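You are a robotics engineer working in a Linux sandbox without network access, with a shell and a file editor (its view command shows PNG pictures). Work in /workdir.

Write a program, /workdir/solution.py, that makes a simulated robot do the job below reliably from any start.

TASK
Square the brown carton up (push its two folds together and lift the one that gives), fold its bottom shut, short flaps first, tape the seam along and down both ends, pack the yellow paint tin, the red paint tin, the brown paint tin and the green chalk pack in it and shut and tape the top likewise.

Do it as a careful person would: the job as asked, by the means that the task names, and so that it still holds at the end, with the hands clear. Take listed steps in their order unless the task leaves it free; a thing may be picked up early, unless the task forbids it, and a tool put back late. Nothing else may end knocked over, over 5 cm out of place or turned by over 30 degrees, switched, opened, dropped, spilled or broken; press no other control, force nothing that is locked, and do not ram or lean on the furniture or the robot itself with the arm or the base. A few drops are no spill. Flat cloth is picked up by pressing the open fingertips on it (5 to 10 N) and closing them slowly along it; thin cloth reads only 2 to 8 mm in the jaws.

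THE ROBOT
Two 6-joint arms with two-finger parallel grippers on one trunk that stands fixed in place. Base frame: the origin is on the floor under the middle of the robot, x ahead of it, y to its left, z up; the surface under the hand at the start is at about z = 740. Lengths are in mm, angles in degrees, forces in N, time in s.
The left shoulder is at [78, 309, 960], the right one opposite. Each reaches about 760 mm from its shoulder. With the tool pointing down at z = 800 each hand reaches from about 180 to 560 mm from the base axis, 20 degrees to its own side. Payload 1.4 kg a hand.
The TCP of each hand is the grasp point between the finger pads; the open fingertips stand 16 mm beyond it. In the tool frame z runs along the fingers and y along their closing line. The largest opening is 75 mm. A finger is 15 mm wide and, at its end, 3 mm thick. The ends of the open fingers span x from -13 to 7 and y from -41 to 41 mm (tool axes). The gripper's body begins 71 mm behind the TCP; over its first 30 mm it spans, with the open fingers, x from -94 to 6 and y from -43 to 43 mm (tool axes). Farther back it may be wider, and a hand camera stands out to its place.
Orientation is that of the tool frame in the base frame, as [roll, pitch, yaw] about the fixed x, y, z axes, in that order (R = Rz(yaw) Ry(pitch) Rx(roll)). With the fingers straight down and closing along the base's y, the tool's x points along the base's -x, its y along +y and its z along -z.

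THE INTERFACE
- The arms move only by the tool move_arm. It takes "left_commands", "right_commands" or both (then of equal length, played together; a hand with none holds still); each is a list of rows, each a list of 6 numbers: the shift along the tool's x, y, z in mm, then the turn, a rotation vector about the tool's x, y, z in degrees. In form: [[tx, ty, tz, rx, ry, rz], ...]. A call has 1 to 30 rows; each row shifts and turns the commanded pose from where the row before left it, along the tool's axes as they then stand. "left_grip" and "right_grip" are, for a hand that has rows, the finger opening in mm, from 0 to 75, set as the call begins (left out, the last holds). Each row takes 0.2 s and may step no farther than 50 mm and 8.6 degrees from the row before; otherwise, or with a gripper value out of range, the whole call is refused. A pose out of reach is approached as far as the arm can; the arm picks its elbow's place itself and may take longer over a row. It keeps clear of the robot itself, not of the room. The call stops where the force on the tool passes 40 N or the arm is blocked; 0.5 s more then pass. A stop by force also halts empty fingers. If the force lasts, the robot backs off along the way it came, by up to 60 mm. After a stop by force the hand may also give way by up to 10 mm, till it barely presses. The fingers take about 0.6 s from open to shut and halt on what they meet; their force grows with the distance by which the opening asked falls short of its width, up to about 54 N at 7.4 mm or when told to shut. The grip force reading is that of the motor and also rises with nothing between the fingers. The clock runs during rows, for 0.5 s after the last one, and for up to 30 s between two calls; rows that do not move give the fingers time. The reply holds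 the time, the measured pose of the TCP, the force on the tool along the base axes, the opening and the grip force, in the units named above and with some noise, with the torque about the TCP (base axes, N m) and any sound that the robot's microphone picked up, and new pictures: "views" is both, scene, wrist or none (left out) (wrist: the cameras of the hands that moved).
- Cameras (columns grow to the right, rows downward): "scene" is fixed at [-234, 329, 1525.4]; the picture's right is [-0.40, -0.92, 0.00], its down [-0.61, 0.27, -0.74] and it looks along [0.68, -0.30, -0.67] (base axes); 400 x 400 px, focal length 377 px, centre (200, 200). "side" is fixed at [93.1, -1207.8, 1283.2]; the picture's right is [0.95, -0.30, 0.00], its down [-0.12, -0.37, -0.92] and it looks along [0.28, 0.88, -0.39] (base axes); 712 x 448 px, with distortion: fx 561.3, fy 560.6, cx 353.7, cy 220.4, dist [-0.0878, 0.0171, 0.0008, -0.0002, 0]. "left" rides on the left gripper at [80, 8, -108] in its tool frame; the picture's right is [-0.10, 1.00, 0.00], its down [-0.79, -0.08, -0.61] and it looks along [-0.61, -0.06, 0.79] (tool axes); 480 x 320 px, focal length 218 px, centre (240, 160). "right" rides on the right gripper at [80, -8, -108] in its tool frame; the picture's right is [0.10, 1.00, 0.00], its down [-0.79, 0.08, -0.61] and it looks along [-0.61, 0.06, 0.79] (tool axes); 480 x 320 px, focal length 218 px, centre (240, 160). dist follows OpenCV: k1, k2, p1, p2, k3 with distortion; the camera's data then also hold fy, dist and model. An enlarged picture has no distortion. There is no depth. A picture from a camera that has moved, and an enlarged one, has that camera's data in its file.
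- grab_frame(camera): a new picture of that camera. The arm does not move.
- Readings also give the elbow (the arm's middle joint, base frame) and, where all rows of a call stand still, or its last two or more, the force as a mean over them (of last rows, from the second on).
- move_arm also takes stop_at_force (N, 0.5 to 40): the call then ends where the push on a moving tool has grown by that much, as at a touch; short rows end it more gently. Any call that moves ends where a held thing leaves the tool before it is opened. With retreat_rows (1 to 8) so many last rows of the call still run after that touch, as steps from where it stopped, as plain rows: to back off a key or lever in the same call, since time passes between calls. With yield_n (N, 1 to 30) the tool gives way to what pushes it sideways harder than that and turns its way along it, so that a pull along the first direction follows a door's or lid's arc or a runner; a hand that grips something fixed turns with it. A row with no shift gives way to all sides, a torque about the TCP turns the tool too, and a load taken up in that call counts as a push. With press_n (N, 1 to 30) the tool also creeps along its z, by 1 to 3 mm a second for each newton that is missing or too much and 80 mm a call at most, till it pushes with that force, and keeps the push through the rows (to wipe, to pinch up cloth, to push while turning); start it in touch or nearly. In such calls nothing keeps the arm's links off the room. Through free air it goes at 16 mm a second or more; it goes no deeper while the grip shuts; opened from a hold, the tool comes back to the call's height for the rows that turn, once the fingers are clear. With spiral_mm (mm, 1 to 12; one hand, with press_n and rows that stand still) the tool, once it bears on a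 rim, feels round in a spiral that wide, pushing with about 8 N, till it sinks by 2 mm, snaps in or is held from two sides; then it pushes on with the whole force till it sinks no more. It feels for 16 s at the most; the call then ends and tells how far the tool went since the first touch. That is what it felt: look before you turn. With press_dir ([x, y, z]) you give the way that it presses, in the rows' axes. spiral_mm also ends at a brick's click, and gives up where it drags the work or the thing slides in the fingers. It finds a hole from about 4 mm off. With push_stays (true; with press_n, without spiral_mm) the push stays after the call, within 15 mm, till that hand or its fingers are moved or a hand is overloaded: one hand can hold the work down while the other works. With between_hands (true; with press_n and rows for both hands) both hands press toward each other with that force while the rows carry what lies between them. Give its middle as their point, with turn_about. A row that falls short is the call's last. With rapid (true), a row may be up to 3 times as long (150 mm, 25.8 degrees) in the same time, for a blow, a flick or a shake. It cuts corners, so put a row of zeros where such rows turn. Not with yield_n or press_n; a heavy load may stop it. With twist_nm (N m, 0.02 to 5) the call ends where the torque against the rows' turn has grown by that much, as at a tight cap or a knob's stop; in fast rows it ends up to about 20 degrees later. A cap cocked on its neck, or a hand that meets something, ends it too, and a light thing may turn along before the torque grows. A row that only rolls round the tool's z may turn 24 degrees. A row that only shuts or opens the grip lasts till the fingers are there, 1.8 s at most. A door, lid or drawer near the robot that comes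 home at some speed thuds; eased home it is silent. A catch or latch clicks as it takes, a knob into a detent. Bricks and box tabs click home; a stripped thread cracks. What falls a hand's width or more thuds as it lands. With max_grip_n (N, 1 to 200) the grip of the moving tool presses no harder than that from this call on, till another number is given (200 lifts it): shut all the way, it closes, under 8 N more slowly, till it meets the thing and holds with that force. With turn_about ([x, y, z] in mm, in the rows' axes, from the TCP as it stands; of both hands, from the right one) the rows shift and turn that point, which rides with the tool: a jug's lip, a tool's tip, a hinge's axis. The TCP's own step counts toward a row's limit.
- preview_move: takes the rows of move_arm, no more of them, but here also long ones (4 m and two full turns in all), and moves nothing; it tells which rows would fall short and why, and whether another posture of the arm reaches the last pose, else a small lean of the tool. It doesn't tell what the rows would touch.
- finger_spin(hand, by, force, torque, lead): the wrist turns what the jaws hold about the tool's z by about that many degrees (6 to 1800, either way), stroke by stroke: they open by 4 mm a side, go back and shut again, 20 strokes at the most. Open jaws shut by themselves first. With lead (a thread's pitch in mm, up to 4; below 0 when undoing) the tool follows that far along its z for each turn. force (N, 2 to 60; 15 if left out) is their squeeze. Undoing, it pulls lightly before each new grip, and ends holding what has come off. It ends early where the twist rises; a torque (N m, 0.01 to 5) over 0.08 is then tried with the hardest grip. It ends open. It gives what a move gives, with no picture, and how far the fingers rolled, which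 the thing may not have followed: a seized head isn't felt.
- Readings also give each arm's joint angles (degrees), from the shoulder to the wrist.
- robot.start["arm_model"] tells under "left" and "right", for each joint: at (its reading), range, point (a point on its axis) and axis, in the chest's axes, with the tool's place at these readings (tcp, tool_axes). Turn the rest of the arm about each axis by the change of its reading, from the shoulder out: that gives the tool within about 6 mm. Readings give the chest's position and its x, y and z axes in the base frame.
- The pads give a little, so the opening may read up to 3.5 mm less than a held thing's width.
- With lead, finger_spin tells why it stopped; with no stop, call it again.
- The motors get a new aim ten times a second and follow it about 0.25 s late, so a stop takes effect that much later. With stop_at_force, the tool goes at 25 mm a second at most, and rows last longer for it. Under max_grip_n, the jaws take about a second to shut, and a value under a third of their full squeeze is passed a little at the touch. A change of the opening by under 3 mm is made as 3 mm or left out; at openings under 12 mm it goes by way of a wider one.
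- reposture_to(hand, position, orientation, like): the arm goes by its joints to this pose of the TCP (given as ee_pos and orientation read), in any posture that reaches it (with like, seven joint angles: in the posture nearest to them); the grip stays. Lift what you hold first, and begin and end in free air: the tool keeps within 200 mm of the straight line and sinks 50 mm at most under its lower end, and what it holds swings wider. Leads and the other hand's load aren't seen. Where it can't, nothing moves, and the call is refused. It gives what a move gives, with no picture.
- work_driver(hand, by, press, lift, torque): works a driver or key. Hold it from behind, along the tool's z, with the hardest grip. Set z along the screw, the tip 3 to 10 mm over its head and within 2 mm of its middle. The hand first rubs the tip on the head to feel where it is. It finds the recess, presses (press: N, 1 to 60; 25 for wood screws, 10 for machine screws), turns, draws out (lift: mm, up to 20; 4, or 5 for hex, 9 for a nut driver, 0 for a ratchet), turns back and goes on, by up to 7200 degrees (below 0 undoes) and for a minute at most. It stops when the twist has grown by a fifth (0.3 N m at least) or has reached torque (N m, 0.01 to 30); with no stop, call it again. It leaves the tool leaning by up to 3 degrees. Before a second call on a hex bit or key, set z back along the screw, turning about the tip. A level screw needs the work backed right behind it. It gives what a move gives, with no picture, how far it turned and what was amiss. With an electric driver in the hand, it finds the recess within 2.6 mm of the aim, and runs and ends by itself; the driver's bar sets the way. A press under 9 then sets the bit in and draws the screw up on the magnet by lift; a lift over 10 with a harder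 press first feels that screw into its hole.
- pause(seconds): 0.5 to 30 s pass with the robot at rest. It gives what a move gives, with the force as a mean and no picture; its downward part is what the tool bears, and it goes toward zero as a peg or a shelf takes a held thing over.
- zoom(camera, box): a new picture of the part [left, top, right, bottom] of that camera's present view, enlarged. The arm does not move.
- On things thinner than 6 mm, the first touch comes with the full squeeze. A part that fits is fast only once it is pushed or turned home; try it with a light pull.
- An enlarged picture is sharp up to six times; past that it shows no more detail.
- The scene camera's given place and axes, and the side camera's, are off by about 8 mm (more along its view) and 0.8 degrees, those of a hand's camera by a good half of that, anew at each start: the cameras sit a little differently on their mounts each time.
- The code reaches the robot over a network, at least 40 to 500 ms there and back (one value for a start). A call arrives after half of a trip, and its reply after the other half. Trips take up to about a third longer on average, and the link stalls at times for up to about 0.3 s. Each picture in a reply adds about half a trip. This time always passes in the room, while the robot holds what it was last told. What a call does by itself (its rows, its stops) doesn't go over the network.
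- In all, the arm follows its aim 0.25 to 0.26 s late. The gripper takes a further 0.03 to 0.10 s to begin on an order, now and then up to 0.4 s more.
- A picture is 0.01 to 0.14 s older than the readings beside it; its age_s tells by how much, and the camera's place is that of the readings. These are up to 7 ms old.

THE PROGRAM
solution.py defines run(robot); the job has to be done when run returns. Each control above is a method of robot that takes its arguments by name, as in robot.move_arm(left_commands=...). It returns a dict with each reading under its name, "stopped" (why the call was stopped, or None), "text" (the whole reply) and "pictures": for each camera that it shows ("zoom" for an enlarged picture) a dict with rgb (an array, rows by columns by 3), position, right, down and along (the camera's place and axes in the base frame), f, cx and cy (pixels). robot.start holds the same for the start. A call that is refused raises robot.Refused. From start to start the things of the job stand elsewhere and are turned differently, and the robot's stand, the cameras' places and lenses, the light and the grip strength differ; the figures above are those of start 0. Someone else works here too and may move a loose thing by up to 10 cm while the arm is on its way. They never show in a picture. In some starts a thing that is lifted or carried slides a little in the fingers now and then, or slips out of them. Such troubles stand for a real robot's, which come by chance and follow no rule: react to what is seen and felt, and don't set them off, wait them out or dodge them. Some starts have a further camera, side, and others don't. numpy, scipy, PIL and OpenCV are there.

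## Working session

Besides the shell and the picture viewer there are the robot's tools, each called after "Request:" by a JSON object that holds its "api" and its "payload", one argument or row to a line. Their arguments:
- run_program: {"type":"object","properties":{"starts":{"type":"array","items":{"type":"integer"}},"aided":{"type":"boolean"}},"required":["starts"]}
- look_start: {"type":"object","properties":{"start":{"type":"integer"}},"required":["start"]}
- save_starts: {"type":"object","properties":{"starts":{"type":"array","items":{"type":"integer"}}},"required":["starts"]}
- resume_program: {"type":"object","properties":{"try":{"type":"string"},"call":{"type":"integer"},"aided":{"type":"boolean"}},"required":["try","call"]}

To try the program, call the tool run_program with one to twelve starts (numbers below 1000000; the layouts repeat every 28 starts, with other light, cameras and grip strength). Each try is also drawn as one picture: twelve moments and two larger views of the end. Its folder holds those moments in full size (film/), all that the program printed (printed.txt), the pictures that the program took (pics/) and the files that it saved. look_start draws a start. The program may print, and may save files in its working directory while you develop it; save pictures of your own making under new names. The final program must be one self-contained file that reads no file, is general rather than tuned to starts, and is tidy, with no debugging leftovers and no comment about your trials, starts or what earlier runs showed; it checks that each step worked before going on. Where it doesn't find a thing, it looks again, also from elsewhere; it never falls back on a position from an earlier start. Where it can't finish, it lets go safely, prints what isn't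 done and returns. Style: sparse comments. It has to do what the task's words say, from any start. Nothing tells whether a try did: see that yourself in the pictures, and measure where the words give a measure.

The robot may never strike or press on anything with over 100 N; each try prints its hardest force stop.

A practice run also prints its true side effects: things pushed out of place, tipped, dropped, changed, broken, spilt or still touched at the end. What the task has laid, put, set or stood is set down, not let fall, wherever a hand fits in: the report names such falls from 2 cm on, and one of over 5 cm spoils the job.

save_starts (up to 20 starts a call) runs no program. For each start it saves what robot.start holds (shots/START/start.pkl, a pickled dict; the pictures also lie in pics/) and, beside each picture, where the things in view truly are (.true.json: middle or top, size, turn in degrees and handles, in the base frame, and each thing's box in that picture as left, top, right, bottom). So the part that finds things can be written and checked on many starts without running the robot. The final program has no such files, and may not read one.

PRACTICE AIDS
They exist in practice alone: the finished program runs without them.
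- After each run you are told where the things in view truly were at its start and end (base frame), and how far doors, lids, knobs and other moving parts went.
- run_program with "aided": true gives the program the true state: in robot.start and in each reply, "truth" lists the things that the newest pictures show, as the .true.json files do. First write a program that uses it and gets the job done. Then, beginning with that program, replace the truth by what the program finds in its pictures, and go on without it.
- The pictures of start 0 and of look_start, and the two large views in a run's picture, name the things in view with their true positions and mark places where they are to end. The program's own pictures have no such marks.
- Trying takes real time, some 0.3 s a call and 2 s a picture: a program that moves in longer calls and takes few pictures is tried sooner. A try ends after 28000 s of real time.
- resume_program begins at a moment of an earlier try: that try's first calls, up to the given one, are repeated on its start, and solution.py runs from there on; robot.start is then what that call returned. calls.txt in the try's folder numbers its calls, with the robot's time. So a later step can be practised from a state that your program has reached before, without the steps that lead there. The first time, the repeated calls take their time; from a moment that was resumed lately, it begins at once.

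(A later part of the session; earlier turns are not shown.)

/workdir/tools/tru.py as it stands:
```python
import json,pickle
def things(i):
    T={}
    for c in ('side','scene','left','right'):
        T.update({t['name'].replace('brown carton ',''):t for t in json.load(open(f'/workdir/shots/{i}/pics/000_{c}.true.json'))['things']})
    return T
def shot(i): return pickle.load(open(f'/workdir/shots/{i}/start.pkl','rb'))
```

```bash
cd /workdir; cat src/50_steps.py
```

```text
# ---------------------------------------------------------------- the job

# Where the carton best stands for each step (x, y, yaw), as far as the table and the things on it allow.
SQUARING_SPOT, SHORT_FLAPS_SPOT, LONG_FLAPS_SPOT = (440, -120, -90), (405, 0, -90), (480, -120, -85)
TAPING_SPOT, TURNING_SPOT, PACKING_SPOT = (460, -60, -28), (415, 0, -90), (400, 10, -42)


def opened(flat):
    return flat.at((*level(*flat.spot)(-85, 0, 0)[:2], flat.yaw), shear=85)


class Roller:
    """Leads the tape gun's roller along the carton, learning where the surface is from how the arm gives."""

    def __init__(self, bench, rim):
        self.bench, self.rim, self.shift, self.pull = bench, rim, np.zeros(3), 0.0

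    def pose(self, distance, lean, force, out=0):
        point, normal, run = track(distance)
        pose = rolling(self.rim, point + self.shift + normal * (out - force), lean)
        return pose.pushing(self.rim.R @ (self.pull * run - force * normal), TAPING.inverse()(ROLLER))

    def roll(self, distance, force, lean=None, left=None):
        """Returns how far the roller stays behind."""
        lean = gun_lean(distance) if lean is None else lean
        self.bench.move(left, self.pose(distance, lean, force), step=6, swing=3)
        point = (self.rim.inverse() @ self.bench.right.pose @ TAPING.inverse())(ROLLER) - self.shift * (1, 0, 1)
        got = distance_on_track(point)
        on_track, normal, _ = track(got)
        above = (point - on_track) @ normal + force
        self.bench.report('roll', V(distance, lean, force), V(distance - got, above, point[1], self.pull), self.shift, self.bench.reply.get('heard', ''))  #DEV
        if abs(distance - got) > 35 or abs(above) > 25:
            raise Trouble('the roller has left the carton')
        self.pull = np.clip(self.pull + 0.08 * (distance - got), -1, 4)
        self.shift = self.shift + normal * above * (force > 3) - V(0, 0.5 * point[1], 0)
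        return distance - got

    def round_edge(self, *distances):
        for distance in distances:
            behind = self.roll(distance, 1.5)
        for _ in range(6):
            if behind < 3:
                return
            behind = self.roll(distances[-1], 1.5)
        raise Trouble('the roller does not get round the edge')


class Job(Bench):
    def make_room(self):
        if self.table is None:
            self.rest()
            self.survey(5)
        self.park_gun()
        self.clear_table()
        self.bring(self.squaring_room, SQUARING_SPOT)
        self.survey(9)

    def park_gun(self):
        """Has the tape gun lie out of the way, turned so that it can be taken for taping."""
        def spot(x):
            return V(*place(V(*x[:2], 0), Rz(x[2]), TAPING.p).p[:2], x[2])

        def margins(spot):
            yield (self.on_table([spot])[0] - 30) / 3
            yield self.clearance(block_of('gun', spot), 'gun') / 2
            for grip in (TAPING, carrying('gun', 0, 25)):
                yield from self.reach('right', 'gun', spot, grip)

        x, margin = nearest(lambda x: margins(spot(x)), (340, -630, 50), (20, 30, 6), (7, 5, 3))
        here = self.spots['gun'][:3]
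        if np.hypot(*(here - spot(x))[:2]) > 70 or min(margins(here)) < min(2, margin - 3):
            self.shift_gun(spot(x))

    def return_gun(self):
        if self.gun_home:
            posture, grip = self.gun_home
            home = self.right.true(posture) @ grip.inverse()
            spot = V(*home.p[:2], atan(home.R[1, 0], home.R[0, 0]))
            self.shift_gun(spot)
            if np.hypot(*self.spots['gun'][:2] - spot[:2]) > 20 or abs(wrap(self.spots['gun'][2] - spot[2])) > 12:
                raise Trouble('the tape gun is not at its place')

    def squaring_room(self, flat):
        yield self.room(left=(backing(flat, 0), SHUT), right=(at_fold(flat, 'right', 255, 0), SHUT))
        yield self.room(left=(backing(flat, 100), SHUT), right=(raising(flat, (100, 6), 100), SHUT))
        yield self.room(right=(raising(flat, (100, 6), 157), SHUT))
        yield self.room(left=(standing_up(opened(flat), flat.spot, 0) @ Pose((0, 0, -55)), OPEN)) + 6

    def square(self):
        if self.carton.shear < 55:
            flat = self.bring(self.squaring_room, SQUARING_SPOT)
            self.push_folds(flat)
            if self.look().shear < 55:
                raise Trouble('the carton does not stay open')

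    def push_folds(self, flat):
        def right(u, z, inward=0, down=0):
            return at_fold(flat, 'right', u, z, inward, down)

        def fingertip():
            return level(*flat.spot).inverse()(self.right.pose(0, 3, 16)) + (70, 0, 0)

        self.travel('left', at_fold(flat, 'left', -114, 70), 0)
        self.travel('right', right(255, 70), 0)
        self.settle(*SIDE)
        self.move([at_fold(flat, 'left', -113, 12), at_fold(flat, 'left', -108, 2, 0, 8)],
                  [right(254, 12), right(254, 0, 0, 4)], step=15)
        z = fingertip()[2] + 6.5
        self.move(right=[right(254, z), right(246, z)], step=6)
        self.settle('right')
        self.move(right=right(234, z, 4), step=3)
        self.move(backing(flat, 0), right(234, z, 21))
        hinge = fingertip()[0] - 133, z - 5
        span = np.linalg.norm(self.left.pose(TIP) - self.right.pose(0, 3, 16))
        self.report('hinge', V(*hinge), span)  #DEV
        if not 312 < span < 345:
            raise Trouble('the fingers are not on the folds')
        self.expected = opened(flat)
        angles = np.arange(5, 106, 4)
        self.move([backing(flat, a) for a in angles], [raising(flat, hinge, a) for a in angles], step=12)
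        self.move([at_fold(flat, 'left', -130, 10, lean=50), at_fold(flat, 'left', -170, 70, lean=45),
                   at_fold(flat, 'left', -250, 160)])
        self.move(right=[raising(flat, hinge, a) for a in range(109, 158, 4)], step=12)
        self.move(right=[raising(flat, hinge, a, max(0, (a - 100) / 57), max(0, 100 - a)) for a in range(150, 74, -5)])
        self.move(right=raising(flat, hinge, 75, 0, 65).moved(0, 0, 20))

    def short_flaps_room(self, carton):
        for side in SIDE:
            for angle, out in ((0, 55), (90, 0), (130, 0), (165, 0)):
                yield self.room(**{side: (on_short_flap(carton.rim, side, angle, out), SHUT),
                                   OTHER[side]: (steadying(carton, OTHER[side]), SHUT)})
            yield self.room(**{side: (steadying(carton, side) @ Pose((0, 0, -65)), OPEN)})

    def standing_room(self, carton):
        for share in (1, 0.7):
            yield self.room(left=(standing_up(self.carton, carton.spot, share), SHUT))
        yield from self.short_flaps_room(carton)

    def stand_up(self):
        if self.carton.roll == 0:
            return
        lying = replace(self.carton, upper=STRAIGHT, lower=STRAIGHT)
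        spot, _ = self.station(self.standing_room, SHORT_FLAPS_SPOT, roll=0)
        grip = pinch(lying, 1, -50, -45, -28)
        self.travel('left', grip.moved(0, 0, -22) @ Pose((0, 0, -55)), 70)
        self.move(left=grip.moved(0, 0, -22), step=12)
        self.move(left=[grip.moved(0, 0, -12)] * 4, left_grip=0)
        self.check_pinch('left')
        self.expected = lying.at(spot, roll=0)
        self.move(left=[standing_up(lying, spot, share) for share in np.linspace(0, 1, 19)[1:]])
        self.move(left=[pinch(self.expected, 1, -50, -45, bend) for bend in (-7, 0)], step=8, swing=3)
        self.let_flap_go('left', 40, 60)
        if self.look().roll != 0:
            raise Trouble('the carton does not stand up')

    def fold(self, flap, angle, crease, room, spot):
        """Creases a flap so that it stays at about this angle."""
        if self.carton.upper[flap] < angle / 2:
            carton = self.bring(room, spot)
            self.expected = replace(carton, upper=carton.upper[:flap] + (angle,) + carton.upper[flap + 1:])
            crease(carton)
            if self.look().upper[flap] < angle / 2:
                raise Trouble('the flap does not stay folded')

    def fold_short_flaps(self):
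        for side in ('right', 'left'):
            self.fold(2 + SIDE[side], 74, partial(self.crease_short_flap, side), self.short_flaps_room, SHORT_FLAPS_SPOT)

    def crease_short_flap(self, side, carton):
        """Bends a short flap deep into the carton, so that it stays about level, while the other hand holds on."""
        s, arm, holder = -SIDE[side], self.arms[side], self.arms[OTHER[side]]
        self.pinch_flap(holder.side, steadying(carton, holder.side), 65, 60)
        held, first = holder.aim, holder.pose.p
        rim = square = carton.rim @ Pose(-s * V(70 * cos(carton.shear), 70 * sin(carton.shear) - 70, 0))
        self.travel(side, on_short_flap(rim, side, 0, 30 + max(0, 82 * cos(carton.shear))), 60)
        self.settle(side)
        angles, force = [-14, -14, -14], 2
        for _ in range(20):
            aim = min(angles[-1] + (14 if angles[-1] < 40 else 20), 168)
            normal = rim.R @ V(s * cos(aim), 0, sin(aim))
            self.move(**{side: on_short_flap(rim, side, aim, 0, force), side + '_grip': 60 * (max(angles) < 45),
                         holder.side: held.pushing(force * normal * (1, 1, 0), np.zeros(3))}, step=12)
            rim = square.moved((holder.pose.p - first) * (1, 1, 0))
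            lag = arm.pose(PAD) - arm.aim(PAD)
            point = rim.inverse()(arm.pose(PAD) - normal * (3.5 + 10 * abs(normal @ arm.aim.R[:, 0])))
            angles.append(wrap(atan(100 - s * point[0], point[2] + 3.5) - 90) + 90)
            force = np.clip(force + 0.2 * lag @ normal, 0, 12)
            self.probe(aim, angles[-1], force)  #DEV
            if angles[-1] > 152 or force > 11 and angles[-1] - angles[-3] < 3:
                break
        self.report('short', side, V(*angles[3:]), force)  #DEV
        way = [on_short_flap(rim, side, a) for a in (150, 135, 120, 100, 85) if a < angles[-1] or a == 85]
        self.move(**{side: way + [way[-1].moved(0, 0, 90)], holder.side: held}, step=15)
        self.let_flap_go(holder.side, 40, 70)
        if angles[-1] > 60:
            self.expected = replace(self.expected, x=rim.p[0], y=rim.p[1], shear=np.clip(carton.shear, 87, 93))

    def long_flaps_room(self, carton):
        for s in (1, -1):
            keeper = on_both_short_flaps(carton, s, -4), OPEN
            yield self.room(left=(bending(carton, s, 0) @ Pose((0, 0, -50)), SHUT), right=(on_both_short_flaps(carton, s, 90), OPEN))
            yield self.room(left=(bending(carton, s, 40), SHUT), right=keeper)
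            yield self.room(left=(bending(carton, s, 82), SHUT))

    def fold_long_flaps(self):
        for s in (1, -1):
            self.fold(1 + s, 40, partial(self.crease_long_flap, s), self.long_flaps_room, LONG_FLAPS_SPOT)

    def crease_long_flap(self, s, carton):
        """Rolls a long flap down over the short ones, which the right hand keeps down till it covers them."""
        covered = 44 if s > 0 else 32
        self.travel('right', on_both_short_flaps(carton, s, 85), 75)
        self.move(right=on_both_short_flaps(carton, s, 60), step=15)
        self.settle('right')
        self.move(right=[on_both_short_flaps(carton, s, 20), on_both_short_flaps(carton, s, -4, 4)], step=6)
        self.pinch_flap('left', pinch(carton, s, -86, -83), 50, 45)
        self.move(left=[bending(carton, s, a) for a in np.linspace(0, covered, 7)[1:]], step=10, swing=4)
        self.move(right=[on_both_short_flaps(carton, s, z) for z in (20, 90)], step=15)
        self.move(left=[bending(carton, s, a) for a in np.linspace(covered, 82, 7)[1:]], step=10, swing=4)
        self.move(left=[bending(carton, s, a) for a in (70, 60, 50)] + [pinch(carton, s, -86, -83, 42)], step=10, swing=4)
        self.let_flap_go('left', 20, 50)

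    def taping_room(self, carton):
        gun = np.vstack([hand_balls(20), balls_of('gun', TAPING)])
        first, second = (on_both_long_flaps(carton, 3), hand_balls(45)), (beside_seam(carton, 4), SHUT)
        for distance, left in ((-TAPE_END, first), (-110, first), (-35, first), (82, second), (125, second), (TAPE_END, second)):
            point, normal, _ = track(distance)
            out = 25 * (abs(distance) == TAPE_END)
            yield self.room('gun', left=left, right=(rolling(carton.rim, point + out * normal, gun_lean(distance)), gun))
        yield self.room('gun', left=second, right=(rolling(carton.rim, point + out * normal, 28), gun))
        yield self.room(left=(on_both_long_flaps(carton, 80), OPEN))

    def tape(self):
        self.park_gun()
        carton = self.bring(self.taping_room, TAPING_SPOT)
        self.pick('right', 'gun', lambda: TAPING)
        self.run_tape(carton)
        self.rest('left')
        self.report('inhand', 'after', views=[self.snap('right')])  #DEV
        self.put('right', self.spots['gun'])
        carton = self.look()
        views = self.views + self.view('right', carton.rim(103, 0, -25), carton.yaw + 135, 200, 45)
        self.rest()
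        shown = list(tape_shown(views, carton.rim))
        self.report('tape', shown, carton, views=views)  #DEV
        if min(carton.upper) < 80 or any(share < 0.7 for share in shown if share is not None):
            raise Trouble('the tape does not lie along the seam and down both ends')

    def run_tape(self, carton):
        roller = Roller(self, carton.rim)
        self.travel('right', roller.pose(-TAPE_END, 0, 0, 29))
        self.settle('right')
        self.report('inhand', 'before', views=[self.snap('right')])  #DEV
        self.travel('left', on_both_long_flaps(carton, 80), 75)
        self.settle('left')
        for z, force, opening in ((42, 3, 75), (25, 9, 60), (12, 11, 45), (3, 12, 45)):
            self.move(left=on_both_long_flaps(carton, z, force), left_grip=opening, step=5)
        self.move(right=roller.pose(-TAPE_END, 0, 0, 4), step=5)
        self.settle('right')
        roller.roll(-TAPE_END, 7)
        roller.pull = 0.8
        for distance in (10, 20, 30, 38):
            roller.roll(distance - TAPE_END, 7)
        roller.round_edge(-130, -120, -110, -100, -88)
        for distance in (-88, -76, -63, -50, -35):
            roller.roll(distance, 7)
        away = on_both_long_flaps(carton, 20)
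        self.move(left=[on_both_long_flaps(carton, 4), away, away.moved(carton.rim.R @ V(-100, 60, 50))])
        self.expected = replace(carton, upper=CLOSED)
        self.blocks['carton'] = self.expected.block
        self.travel('left', Pose((330, 330, 1000), hand(-30, 30)), 0)
        for distance in (-20, -5, 10, 25, 40, 55, 70, 82):
            roller.roll(distance, 7)
        self.travel('left', beside_seam(carton, 35))
        self.settle('left')
        self.move(left=[beside_seam(carton, 8), beside_seam(carton, 4, 15)], step=8)
        roller.roll(90, 7)
        roller.round_edge(95, 105, 115, 125, 137)
        roller.shift[2] = 0
        for distance in (137, 146, 155, 164, TAPE_END):
            roller.roll(distance, 7, left=beside_seam(carton, 4, 15, 3))
        for lean in range(52, 27, -6):
            roller.roll(TAPE_END, 5, lean)
            if 'snap' in str(self.reply.get('heard')):
                break
        roller.pull = 0
        self.move(beside_seam(carton, 4, 15), roller.pose(TAPE_END, lean, 0, 20), step=5)
        self.move([beside_seam(carton, 4), beside_seam(carton, 35)], roller.pose(TAPE_END, lean, 0, 25).moved(0, 0, 70), step=10)

    def tipping(self, carton, spot):
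        """The hold and the frames that tip the carton away from the robot by a quarter turn."""
        way = between(carton, carton.at(spot, roll=carton.roll + 90), 7)
        hold = (54, 118, (-28, -12)) if carton.roll == 0 else (54, 30, (-22, -28))
        return hold, way, [carton.frame] + [c.frame.moved(0, 0, 15) for c in way] + [way[-1].frame]

    def turning_room(self, carton):
        for roll in range(int(carton.roll), 91, 90):
            hold, way, frames = self.tipping(replace(carton, roll=roll), carton.spot)
            for carton_, frame, out in zip(way[::3], frames[::4], (25, 0, 25)):
                yield self.footing(carton_) + 3
                for side in SIDE:
                    pose = astride(frame, side, *hold, out=out)
                    yield self.room(**{side: (pose, SHUT)})

    def turn_over(self):
        while self.carton.roll < 180:
            carton = self.bring(self.turning_room, TURNING_SPOT) if self.carton.roll == 0 else self.carton
            hold, way, frames = self.tipping(carton, self.station(self.turning_room, TURNING_SPOT)[0])
            self.expected = way[-1]
            self.carry(frames, dict.fromkeys(SIDE, hold), 103.5, 10)
            if self.look().roll == carton.roll:
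                raise Trouble('the carton does not turn over')
        self.note_carton(replace(self.carton, roll=0, upper=STRAIGHT, lower=CLOSED, shear=180 - self.carton.shear))

    def packing_room(self, carton):
        for name in GOODS:
            for inset, z in ((16, 225), (0, 150), (0, 35)):
                yield self.room(left=(in_slot(carton, name, inset, z), OPEN))

    def pack(self, name):
        def choose():
            grip, margin = self.packing_grip(name, self.spots[name])
            return grip if margin > 2 else None

        carton = self.bring(self.packing_room, PACKING_SPOT)
        if not self.pick('left', name, choose):
            self.park(name)
            self.pick('left', name, choose)
        floor = SIZES[name][2] + 5
        self.travel('left', in_slot(carton, name, 16, 225))
        self.move(left=[in_slot(carton, name, *at) for at in ((16, 185), (0, 150), (0, floor + 50))], step=15)
        self.settle('left')
        self.move(left=[in_slot(carton, name, 0, floor + z) for z in (16, 0)], step=6)
        self.report('packed', name, self.left.pose.p - self.left.aim.p, self.left.width)  #DEV
        self.empty('left')
        self.grip('left', self.left.width + 10)
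        self.move(left=[in_slot(carton, name, *at) for at in ((0, 140), (11, 205))], step=20, rest=2)
        self.report('inside', name, carton, views=[self.snap('left')])  #DEV
        del self.spots[name]
        self.look()

    def do(self, step):
        """Runs a step; after a mishap, lets go, looks and runs it again from where things stand."""
        for left in (3, 2, 1, 0):
            try:
                if left < 3 and self.carton:
                    self.look()
                return step()
            except Trouble as trouble:
                self.report('TROUBLE', trouble)  #DEV
                with suppress(Trouble):
                    self.let_go()
                if not left:
                    raise

    def steps(self):
        return [('make room', self.make_room), ('square the carton up', self.square), ('stand it on its top', self.stand_up),
                ("fold the bottom's short flaps", self.fold_short_flaps), ("fold the bottom's long flaps", self.fold_long_flaps),
                ('tape the bottom', self.tape), ('turn the carton over', self.turn_over),
                *[(f'pack the {GOODS[name]}', partial(self.pack, name)) for name in GOODS],
                ("fold the top's short flaps", self.fold_short_flaps), ("fold the top's long flaps", self.fold_long_flaps),
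                ('tape the top', self.tape), ('put the tape gun back', self.return_gun)]
```

```bash
cd /workdir; cat src/30_poses.py; cat dev/harness.py; cat tools/b.sh; cat tools/mock.py; cat tools/data.py
```

```text
# ---------------------------------------------------------------- grips

GOODS = {'yellow': 'yellow paint tin', 'red': 'red paint tin', 'brown': 'brown paint tin', 'green': 'green chalk pack'}
SLOTS = {'yellow': (38, -1), 'red': (-38, 1), 'brown': (38, 1), 'green': (-38, -1)}
SIZES = {'yellow': (50, 50, 38), 'red': (50, 50, 38), 'brown': (50, 50, 38), 'green': (75, 45, 26), 'gun': (320, 20, 58)}
STRAIGHT, CLOSED = (0, 0, 0, 0), (90, 90, 90, 90)

# The tape gun lies on its side, the roll over its frame's origin. It tapes with the handle held the other way round.
ROLLER, GUN_MIDDLE, GUN_WEIGHT = V(105, -63, 29), V(-10, -10, 29), 4.7
GUN = V(*[(28 * cos(a), 28 * sin(a), 29, 32) for a in range(0, 360, 60)],
        *[(x, -24, 29, 20) for x in (-70, -100, -130, -160, -178)], (*ROLLER, 26), (70, -46, 29, 26))
TAPING = Pose((-82, -24, 29), Ry(-15) @ Rz(180) @ DOWN)
BEND = 19 * np.pi / 2
TAPE_END = 97 + BEND + 45


def block_of(name, spot):
    if name == 'leaflet':
        return Block(level(*spot) @ SHEET @ Pose((0, 148, -60)), 212, 150, 62)
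    if name == 'gun':
        return Block(level(*spot) @ Pose((-32, -20, 28)), 160, 64, 28)
    return Block(level(*spot) @ Pose(UP * SIZES[name] / 2), *V(*SIZES[name]) / 2)


def balls_of(name, grip):
    """A held thing's balls in the tool frame."""
    balls = GUN if name == 'gun' else V(*[(x, 0, SIZES[name][2] / 2, 24) for x in V(-1, 1) * (SIZES[name][0] / 2 - 20)])
    return np.c_[grip.inverse()(balls[:, :3]), balls[:, 3]]


def carrying(name, heading, tilt):
    """A grip, in the thing's frame, to set it elsewhere."""
    if name == 'gun':
        return Pose((-85, -24, 29), hand(heading, tilt))
    return place(V(0, 0, 20 if name == 'green' else 28), hand(heading, tilt), V(-3, 0, 10 if name == 'green' else 7))


def packing(name, heading):
    """A shallow grip that keeps the camera over the flaps when the thing stands in the carton."""
    return place(V(0, 0, SIZES[name][2] - 2), hand(heading, -8), V(-12 if name == 'green' else -3, 0, 8))


def in_slot(carton, name, inset, z):
    u, s = SLOTS[name]
    R = Rz(carton.yaw) @ Ry(-np.interp(z, (140, 225), (0, 18))) @ hand(-90 * s, -8)
    return place(level(*carton.spot)(u, s * (41 - inset), z), R, V(-3, 0, 8))


def at_fold(flat, side, u, z, inward=0, down=0, lean=30):
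    """Shut fingertips at one fold of the flat carton; u counts from the middle of the wall that stays down."""
    s, frame = SIDE[side], level(*flat.spot)
    pose = frame @ place(V(u - 70, 0, z), Ry(-s * lean) @ hand(90, 0), TIP if s > 0 else V(0, 3, 16))
    return pose.pushing(frame.R @ V(s * inward, 0, -down))


def raising(flat, hinge, angle, share=1, out=0):
    """The right hand on the rising fold, with the push that keeps it from slipping off."""
    angles = (0, 12, 25, 40, 60, 95, 105, 120, 160)
    inward = share * np.interp(angle, angles, (21, 21, 14, 9, 6, 4.5, 3.2, 2, 1))
    down = share * np.interp(angle, angles, (0, 1.8, 2.6, 2.7, 2.8, 3.5, 6, 6, 5))
    return at_fold(flat, 'right', hinge[0] + 140 * cos(angle) - inward / 3 + out, hinge[1] + 140 * sin(angle), inward, down)


def backing(flat, angle):
    """The left hand at the fold that stays down."""
    return at_fold(flat, 'left', -106, 2, np.interp(angle, (12, 40, 95, 105), (21, 9, 4, 0)),
                   np.interp(angle, (12, 60), (8, 3)), np.interp(angle, (40, 100), (30, 48)))


def long_hinge(carton, s):
    return carton.rim @ Pose(s * V(70 * cos(carton.shear), 1.7 + 70 * sin(carton.shear), 0))


def pinch(carton, s, along, lean, bend=0, flip=1):
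    """A grip on the long flap at side s, bent inward by bend, with the fingers leaning along it."""
    y, z = V(0, flip, 0), -V(sin(lean), 0, cos(lean))
    return long_hinge(carton, s) @ Pose((0, 0, 0), Rx(s * bend)) @ Pose((along, 0, 54), np.c_[np.cross(y, z), y, z])


def steadying(carton, side):
    """A hold on the long flap about which the other hand's push on a short flap turns the walls toward square."""
    return pinch(carton, -SIDE[side], -60 * SIDE[side], -48 * SIDE[side], flip=SIDE[side])


def standing_up(lying, spot, share):
    """The left hand that tips the lying carton onto its far end by the upper flap."""
    carton = lying.at(lying.spot + share * (spot - lying.spot), roll=90 * share - 90)
    grip = pinch(carton, 1, -50, -45, np.interp(share, (0, 1 / 3, 1), (-25, -8, -7)))
    return grip.moved(0, 0, np.interp(share, (0, 0.22, 1), (0, 20, 30)))


def on_short_flap(rim, side, angle, out=0, force=0):
    s = -SIDE[side]
    normal = rim.R @ V(s * cos(angle), 0, sin(angle))
    R = rim.R @ hand(90 + 90 * s, np.interp(angle, (90, 130, 165), (35, 22, 5)))
    hinge = V(s * 100, -s * np.interp(angle, (40, 90), (20, 0)), -3.5)
    point = rim(hinge + V(-s * sin(angle), 0, cos(angle)) * np.interp(angle, (0, 90, 140), (58, 54, 50)))
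    return place(point + normal * (3.5 + 10 * abs(normal @ R[:, 0]) + out), R, PAD).pushing(-force * normal)


def on_both_short_flaps(carton, s, z, force=0):
    n, tilt = (-35, 12) if s > 0 else (-8, 8)
    return (carton.rim @ place(V(0, n, z), hand(90, np.interp(z, (25, 90), (tilt, 25))), PAD)).pushing(-force * UP)


def bending(carton, s, angle):
    """The left hand on a long flap, with the crease's moment and a push that keeps the carton down."""
    pose, hinge = pinch(carton, s, -86, -83, angle), long_hinge(carton, s)
    pose = pose.pushing(-3 * min(1, angle / 10 + 0.3) * UP, pose.inverse()(hinge(-86, 0, 0)))
    return pose.twisting(0.28 * s * min(1, angle / 25) * hinge.R[:, 0])


def on_both_long_flaps(carton, z, force=0):
    return (carton.rim @ place(V(-72, 0, z), hand(0, 42), V(5, 0, 16))).pushing(-force * UP)


def beside_seam(carton, z, force=0, brace=0):
    pose = place(carton.rim(0, 52, z), Rz(carton.yaw + 28) @ hand(-90, 50) @ Rz(-90), PAD)
    return pose.pushing(-force * UP - brace * carton.rim.R[:, 0])


def astride(frame, side, splay, pitch, at, half=103.5, out=0, force=0):
    """Shut fingers against the wall that faces their arm, tipped onto the corner that doesn't slip."""
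    s = SIDE[side]
    along, inward = V(0, sin(pitch), cos(pitch)), V(s, 0, 0)
    y, z = s * (sin(splay) * along - cos(splay) * inward), cos(splay) * along + sin(splay) * inward
    pose = frame @ place(V(-s * (half + 2 + out), *at), np.c_[np.cross(y, z), y, z] @ Ry(-6), PAD)
    return pose.pushing(force * s * frame.R[:, 0], PAD)


def track(distance):
    """The roller's middle at a distance along the tape from the middle of the seam, and the surface's normal and run."""
    end, past = -np.sign(distance), abs(distance) - 97
    angle = end * 90 * np.clip(past / BEND, 0, 1)
    normal = V(sin(angle), 0, cos(angle))
    return V(end * min(abs(distance), 97), 0, -3.5 - max(0, past - BEND)) + 19 * normal, normal, V(-cos(angle), 0, sin(angle))


def distance_on_track(point):
    u, z = abs(point[0]) - 97, point[2] + 3.5
    return -np.sign(point[0]) * (97 + (u if u < 0 else BEND - z if z < 0 else BEND * atan(u, z) / 90))


def rolling(rim, point, lean):
    return rim @ place(point, Ry(-lean) @ V([0, 1, 0], [0, 0, -1], [-1, 0, 0]), ROLLER) @ TAPING


def gun_lean(distance):
    return np.interp(distance, (-35, 82, 95), (0, 52, 58))


import pickle, sys, types, time, traceback, os
np.set_printoptions(precision=1, suppress=True, linewidth=220)
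def _register():
    m = sys.modules.get(__name__) or sys.modules.setdefault(__name__, types.ModuleType(__name__))
    for k in ('Pose', 'Block', 'Arm', 'Carton', 'View'): setattr(m, k, globals()[k])
class _Un(pickle.Unpickler):
    def find_class(s, mod, name): return globals()[name] if name in ('Pose', 'Block', 'Arm', 'Carton', 'View') else super().find_class(mod, name)
class Counter:
    def __init__(s, robot, n=0): s._r = robot; s.n = n; s.start = robot.start; s.Refused = robot.Refused; s.truth = {}; s.fresh = set()
    def __getattr__(s, k):
        f = getattr(s._r, k)
        def g(**kw):
            r = f(**kw); s.n += 1; s.last = r
            for t in r.get('truth', []): n = t['name'].replace('brown carton ', ''); s.truth[n] = t; s.fresh.add(n)
            return r
        return g
def fmt(x):
    if isinstance(x, Carton): return f'[{x.x:.0f} {x.y:.0f} {x.yaw:.1f} r{x.roll:.0f} s{x.shear:.0f} U' + ','.join('%.0f' % a for a in x.upper) + ' L' + ','.join('%.0f' % a for a in x.lower) + ']'
    if isinstance(x, (float, np.floating)): return '%.2f' % x
    if isinstance(x, dict): return ' '.join(f'{k}{fmt(v)}' for k, v in x.items())
    if isinstance(x, (list, tuple)): return '(' + ' '.join(map(fmt, x)) + ')'
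    return str(x)
class Dev(Job):
    gauge = Pose((0, 0, 0))
    def say(s, *a):
        with open('log.txt', 'a') as f: print(s.robot.n, *map(fmt, a), file=f)
    def snap(s, side):
        pic = s.robot.grab_frame(camera=side)['pictures'][side]; v = View(pic, s.arms[side]); v.n = s.robot.n; v.raw = pic['rgb']; return v
    def true_carton(s):
        T, F = s.robot.truth, s.robot.fresh; g = lambda n: s.gauge(T[n]['centre']); o = []
        if {'back wall', 'brown carton'} <= F: o.append((g('back wall') + g('brown carton')) / 2)
        elif {'left wall', 'right wall'} <= F: o.append((g('left wall') + g('right wall')) / 2)
        if 'brown carton' in F: o += ['y%.1f' % (wrap(T['brown carton']['yaw'] + atan(s.gauge.R[1, 0], s.gauge.R[0, 0]) + 70, 180) - 70), 't%s' % T['brown carton'].get('tilt')]
        for n in ('right wall', 'left wall'):
            if n in F: o.append('s%.0f' % T[n]['now']); break
        return o + [''.join(w[0] for w in n.replace('back', 'k').split()[:2]) + '=%.0f' % T[n]['now'] for n in sorted(F) if 'flap' in n and 2.5 < abs(T[n]['now']) and abs(T[n]['now'] - 90) > 1.5]
    def probe(s, *a):
        if PROBE: s.robot.fresh = set(); s.robot.grab_frame(camera='scene'); s.say('   probe', *a, '|', *s.true_carton())
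    def report(s, what, *a, views=None, **k):
        T = s.robot.truth; extra = []
        if what == 'calibrate' and 'back wall' in T:
            w = T['back wall']; yaw = atan(w['axis'][1], w['axis'][0]) + 90; yaw = a[0][2] + wrap(yaw - a[0][2], 180)
            true = level(*w['centre'][:2], atan(w['axis'][1], w['axis'][0]) + 90) @ Pose((-70, 0, 0))
            s.gauge = level(*a[0]) @ level(*true.p[:2], yaw).inverse(); extra = ['true', true.p[:2], yaw]
        if what == 'calibrate': extra += [arm.offset for arm in s.arms.values()]
        if what == 'survey':
            for n, x in a[0].items():
                t = T.get(GOODS.get(n, {'gun': 'red tape gun', 'leaflet': 'carton leaflet'}.get(n)))
                if t: extra += [n, (x[:2] - s.gauge(V(*t['centre']) + (n == 'gun') * Rz(t['yaw']) @ V(36, 8.5, 0))[:2])]
            extra += ['table', s.table[:, 0].min(0), s.table[:, 0].max(0)]
        if what == 'close':
            t = T.get(GOODS.get(a[0], 'red tape gun')); extra = [find_thing.score, find_thing.seen]
            if t: extra += ['true', s.gauge(V(*t['centre']) + (a[0] == 'gun') * Rz(t['yaw']) @ V(36, 8.5, 0)), t['yaw'], t.get('tilt')]
        if what == 'TROUBLE': extra = [l.strip().split(', ')[-1][3:] for l in traceback.format_exc().split('\n') if 'File' in l][1:]
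        if what == 'look': extra = ['| true'] + s.true_carton()
        if views is not None:
            _register(); s.robot.fresh = set()
            pickle.dump((what, a, k, [(v.arm.side, v.q, cv2.imencode('.png', v.raw)[1], v.f, v.centre) for v in views], s.arms, s.gauge, T), open('v_%04d_%s.pkl' % (s.robot.n, what), 'wb'))
        s.say(what, *a, *extra)
    def send(s, commands, rest=0, **o):
        try: super().send(commands, rest, **o)
        finally:
            for h in commands:
                w = s.arms[h].__dict__.pop('worst', (99,))
                if w[0] < -0.5: s.say('  LIMIT', h, V(*w))
                a = s.arms[h]
                with open('trace.txt', 'a') as f: print(s.robot.n, h[0], 'tip', a.pose(TIP), 'err', a.pose(TIP) - a.aim(TIP), 'rot', rotvec(a.pose.R @ a.aim.R.T), 'F', a.aim.wrench[:3], a.force, 'w', a.width, file=f)
            g = gap_between(*[a.balls(a.q) for a in s.arms.values()])
            if g < 8: s.say('  NEAR', round(g))
            heard = s.reply.get('heard')
            if heard and 'rip' != str(heard): s.say('  heard', heard)
def run(robot):
    _register(); first = 0
    if RESUME:
        first = RESUME[1]; n, state = _Un(open(f'/workdir/runs/{RESUME[0]}/state_{first}.pkl', 'rb')).load()
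        job = Dev.__new__(Dev); job.__dict__.update(state); job.robot = Counter(robot, n)
    else: job = Dev(Counter(robot))
    import builtins; globals()['print'] = lambda *a, **k: builtins.print(*a, **k) if k else job.say(*a)
    t0 = time.time()
    for i, (name, step) in enumerate(job.steps()):
        if i < first: continue
        pickle.dump((job.robot.n, {k: v for k, v in job.__dict__.items() if k not in ('robot', 'reply')}), open(f'state_{i}.pkl', 'wb'))
        job.say('==', i, name, 't%.0f real %.0f cpu %.0f' % (getattr(job, 'reply', robot.start)['time_s'], time.time() - t0, time.process_time()))
        if i >= LAST: break
        try: job.do(step)
        except Exception as e:
            job.say('FAILED', [l.strip()[18:] for l in traceback.format_exc().split('\n') if 'File' in l][1:], repr(e)); builtins.print('FAILED', i, name, job.robot.n, repr(e)); return
    builtins.print('done', job.robot.n)
#!/bin/bash
# b.sh LAST [run stage] [extra.py] : development build
cd /workdir; R=None; [ -n "$2" ] && R="('$2',$3)"
{ cat src/10_base.py src/20_sight.py src/30_poses.py src/40_job.py src/50_steps.py; echo; echo "LAST=${1:-99}; RESUME=$R; PROBE=${PROBE:-0}"; cat dev/harness.py $4; } > solution.py; python3 -m py_compile solution.py
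[ -n "$2" ] && grep "== $3 " runs/$2/log.txt; true
import sys,pickle,time,traceback; sys.path.insert(0,'/workdir/tools')
from tru import shot
exec(compile(''.join(open(f'/workdir/src/{f}.py').read() for f in ('10_base','20_sight','30_poses','40_job','50_steps')),'all.py','exec'))
np.set_printoptions(precision=0,suppress=True,linewidth=200)
L=pickle.load(open('/workdir/scratch/layouts.pkl','rb'))
EDGE=[170,230,240,385,230,220,230,200,240,220,320,240,220,190,310,320,330,175,200,330,215,335,250,300,290,235,235,285]
SHOW=sys.argv[1].split(',')
class R:
    n=0; start=shot(0)
class M(Job):
    def report(s,w,*a,**k):
        if SHOW==['low'] and (w=='station' and a[2]<4 and a[3]>a[2]-2.5 or w=='drag' and a[-1].min()<3 or w=='slide' and a[-1]<4 or w=='rake'): print('  ',s.now,w,*[round(float(x),1) if isinstance(x,(float,np.floating)) else x for x in a])
        if w in SHOW or SHOW==['all'] and w not in('roll','pinch','packed','short','hinge','inhand','inside'): print('  ',w,*[round(float(x),1) if isinstance(x,(float,np.floating)) else x for x in a])
    def send(s,commands,rest=0,**o):
        s.robot.n+=1
        for h in commands:
            a=s.arms[h]; a.q=a.q_aim; a.width=o.get(h+'_grip',a.width); w=a.__dict__.pop('worst',(99,))
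            if w[0]<-0.5: print('   LIMIT',s.now,h,V(*w))
            if a.width==0 and s.want: a.width=s.want
            own=a.balls(a.q)
            for n,b in s.blocks.items():
                if n not in('carton',s.target) and b.gap(own)<0: print('   HIT',s.now,h,n,round(b.gap(own)))
        g=gap_between(*[a.balls(a.q) for a in s.arms.values()])
        if g<0: print('   NEAR',s.now,round(g))
    want=0; target=None
    def lift(s,side,name,grip):
        s.want=20 if name=='gun' else SIZES[name][1]; r=super().lift(side,name,grip); s.want=0; return r
    def pick(s,side,name,choose): s.target=name; return super().pick(side,name,choose)
    def put(s,side,spot): s.report('put',s.grips[side][0],spot); super().put(side,spot)
    def rake(s,name): s.report('rake',name); super().rake(name)
    def snap(s,side):
        v=View.__new__(View); v.arm=s.arms[side]; v.q=v.arm.q; return v
    def check_pinch(s,side): pass
    def push_folds(s,flat): s.expected=opened(flat)
    def survey(s,count):
        if s.carton: return
        l=s.l; s.blocks.pop('unseen'); s.note_carton(Carton(*l['flat'])); e=s.edge
        s.table=np.float32([[e,-800],[e,430],[e+700,430],[e+700,-800]])[:,None]
        for n in ('leaflet','gun',*GOODS): s.note(n,l[n])
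    def locate(s,name,views=()): pass
    def still_there(s,side,name): return True
    def look(s):
        g=s.expected or s.carton; s.blocks['carton']=g.block; s.rest(); s.views=[]
        for side,k in SIDE.items():
            if not s.view(side,g.block.pose.p,-45*k): print('   NO VIEW',side,g)
            s.rest(side)
        s.note_carton(g); return g
    def crease_short_flap(s,*a): pass
def tape_shown(views,rim): return [1+(unit(rim.inverse()(v.camera().p)-V(103,0,-20))[0]) for v in views]
Roller.roll=lambda s,d,f,lean=None,left=None:(s.bench.move(left,s.pose(d,gun_lean(d) if lean is None else lean,f)),0)[1]
for i in map(int,sys.argv[3:]):
    j=M(R()); j.l=L[i]; j.edge=EDGE[i]; t=time.time(); print('start',i)
    for k,(name,step) in enumerate(j.steps()[:int(sys.argv[2])]):
        j.now=k
        try: step()
        except Trouble as e: print('   TROUBLE',k,e); break
    print('  calls',j.robot.n,'cpu',round(time.time()-t))
import pickle,glob,sys,time
exec(compile(''.join(open(f'/workdir/src/{f}.py').read() for f in ('10_base','20_sight','30_poses','40_job','50_steps')),'all.py','exec'))
np.set_printoptions(precision=1,suppress=True,linewidth=200)
class Un(pickle.Unpickler):
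    def find_class(s,mod,name): return globals()[name] if name in ('Pose','Block','Arm','Carton','View') else super().find_class(mod,name)
def load(path):
    what,a,k,vs,arms,gauge,T=Un(open(path,'rb')).load(); views=[]
    for side,q,png,f,c in vs:
        arms[side].q=q; v=View(dict(rgb=cv2.imdecode(png,1),f=f,cx=c[0],cy=c[1]),arms[side]); views.append(v)
    return a,k,views,gauge,T
def files(run,what='*'): return sorted(glob.glob(f'/workdir/runs/{run}*/v_*_{what}.pkl'))
def paint(v,parts,colour,reach=3,scale=1):
    im=cv2.resize(np.uint8(v.rgb*(0.6+0.4*v.shown[...,None])),None,fx=scale,fy=scale)
    if parts is not None:
        for p in v.outline(parts)[3]: cv2.circle(im,np.int32(p*scale).tolist(),1,(0,0,255),-1)
        for p in v.edges(parts,colour,reach)[3]: cv2.circle(im,np.int32(p*scale).tolist(),1,(255,0,255),-1)
    return im
def mont(ims,cols=3,out='/workdir/scratch/a.png'):
    ims=list(ims); ims+=[ims[0]*0]*(-len(ims)%cols)
    cv2.imwrite(out,np.vstack([np.hstack(ims[i:i+cols]) for i in range(0,len(ims),cols)])[...,::-1])
```

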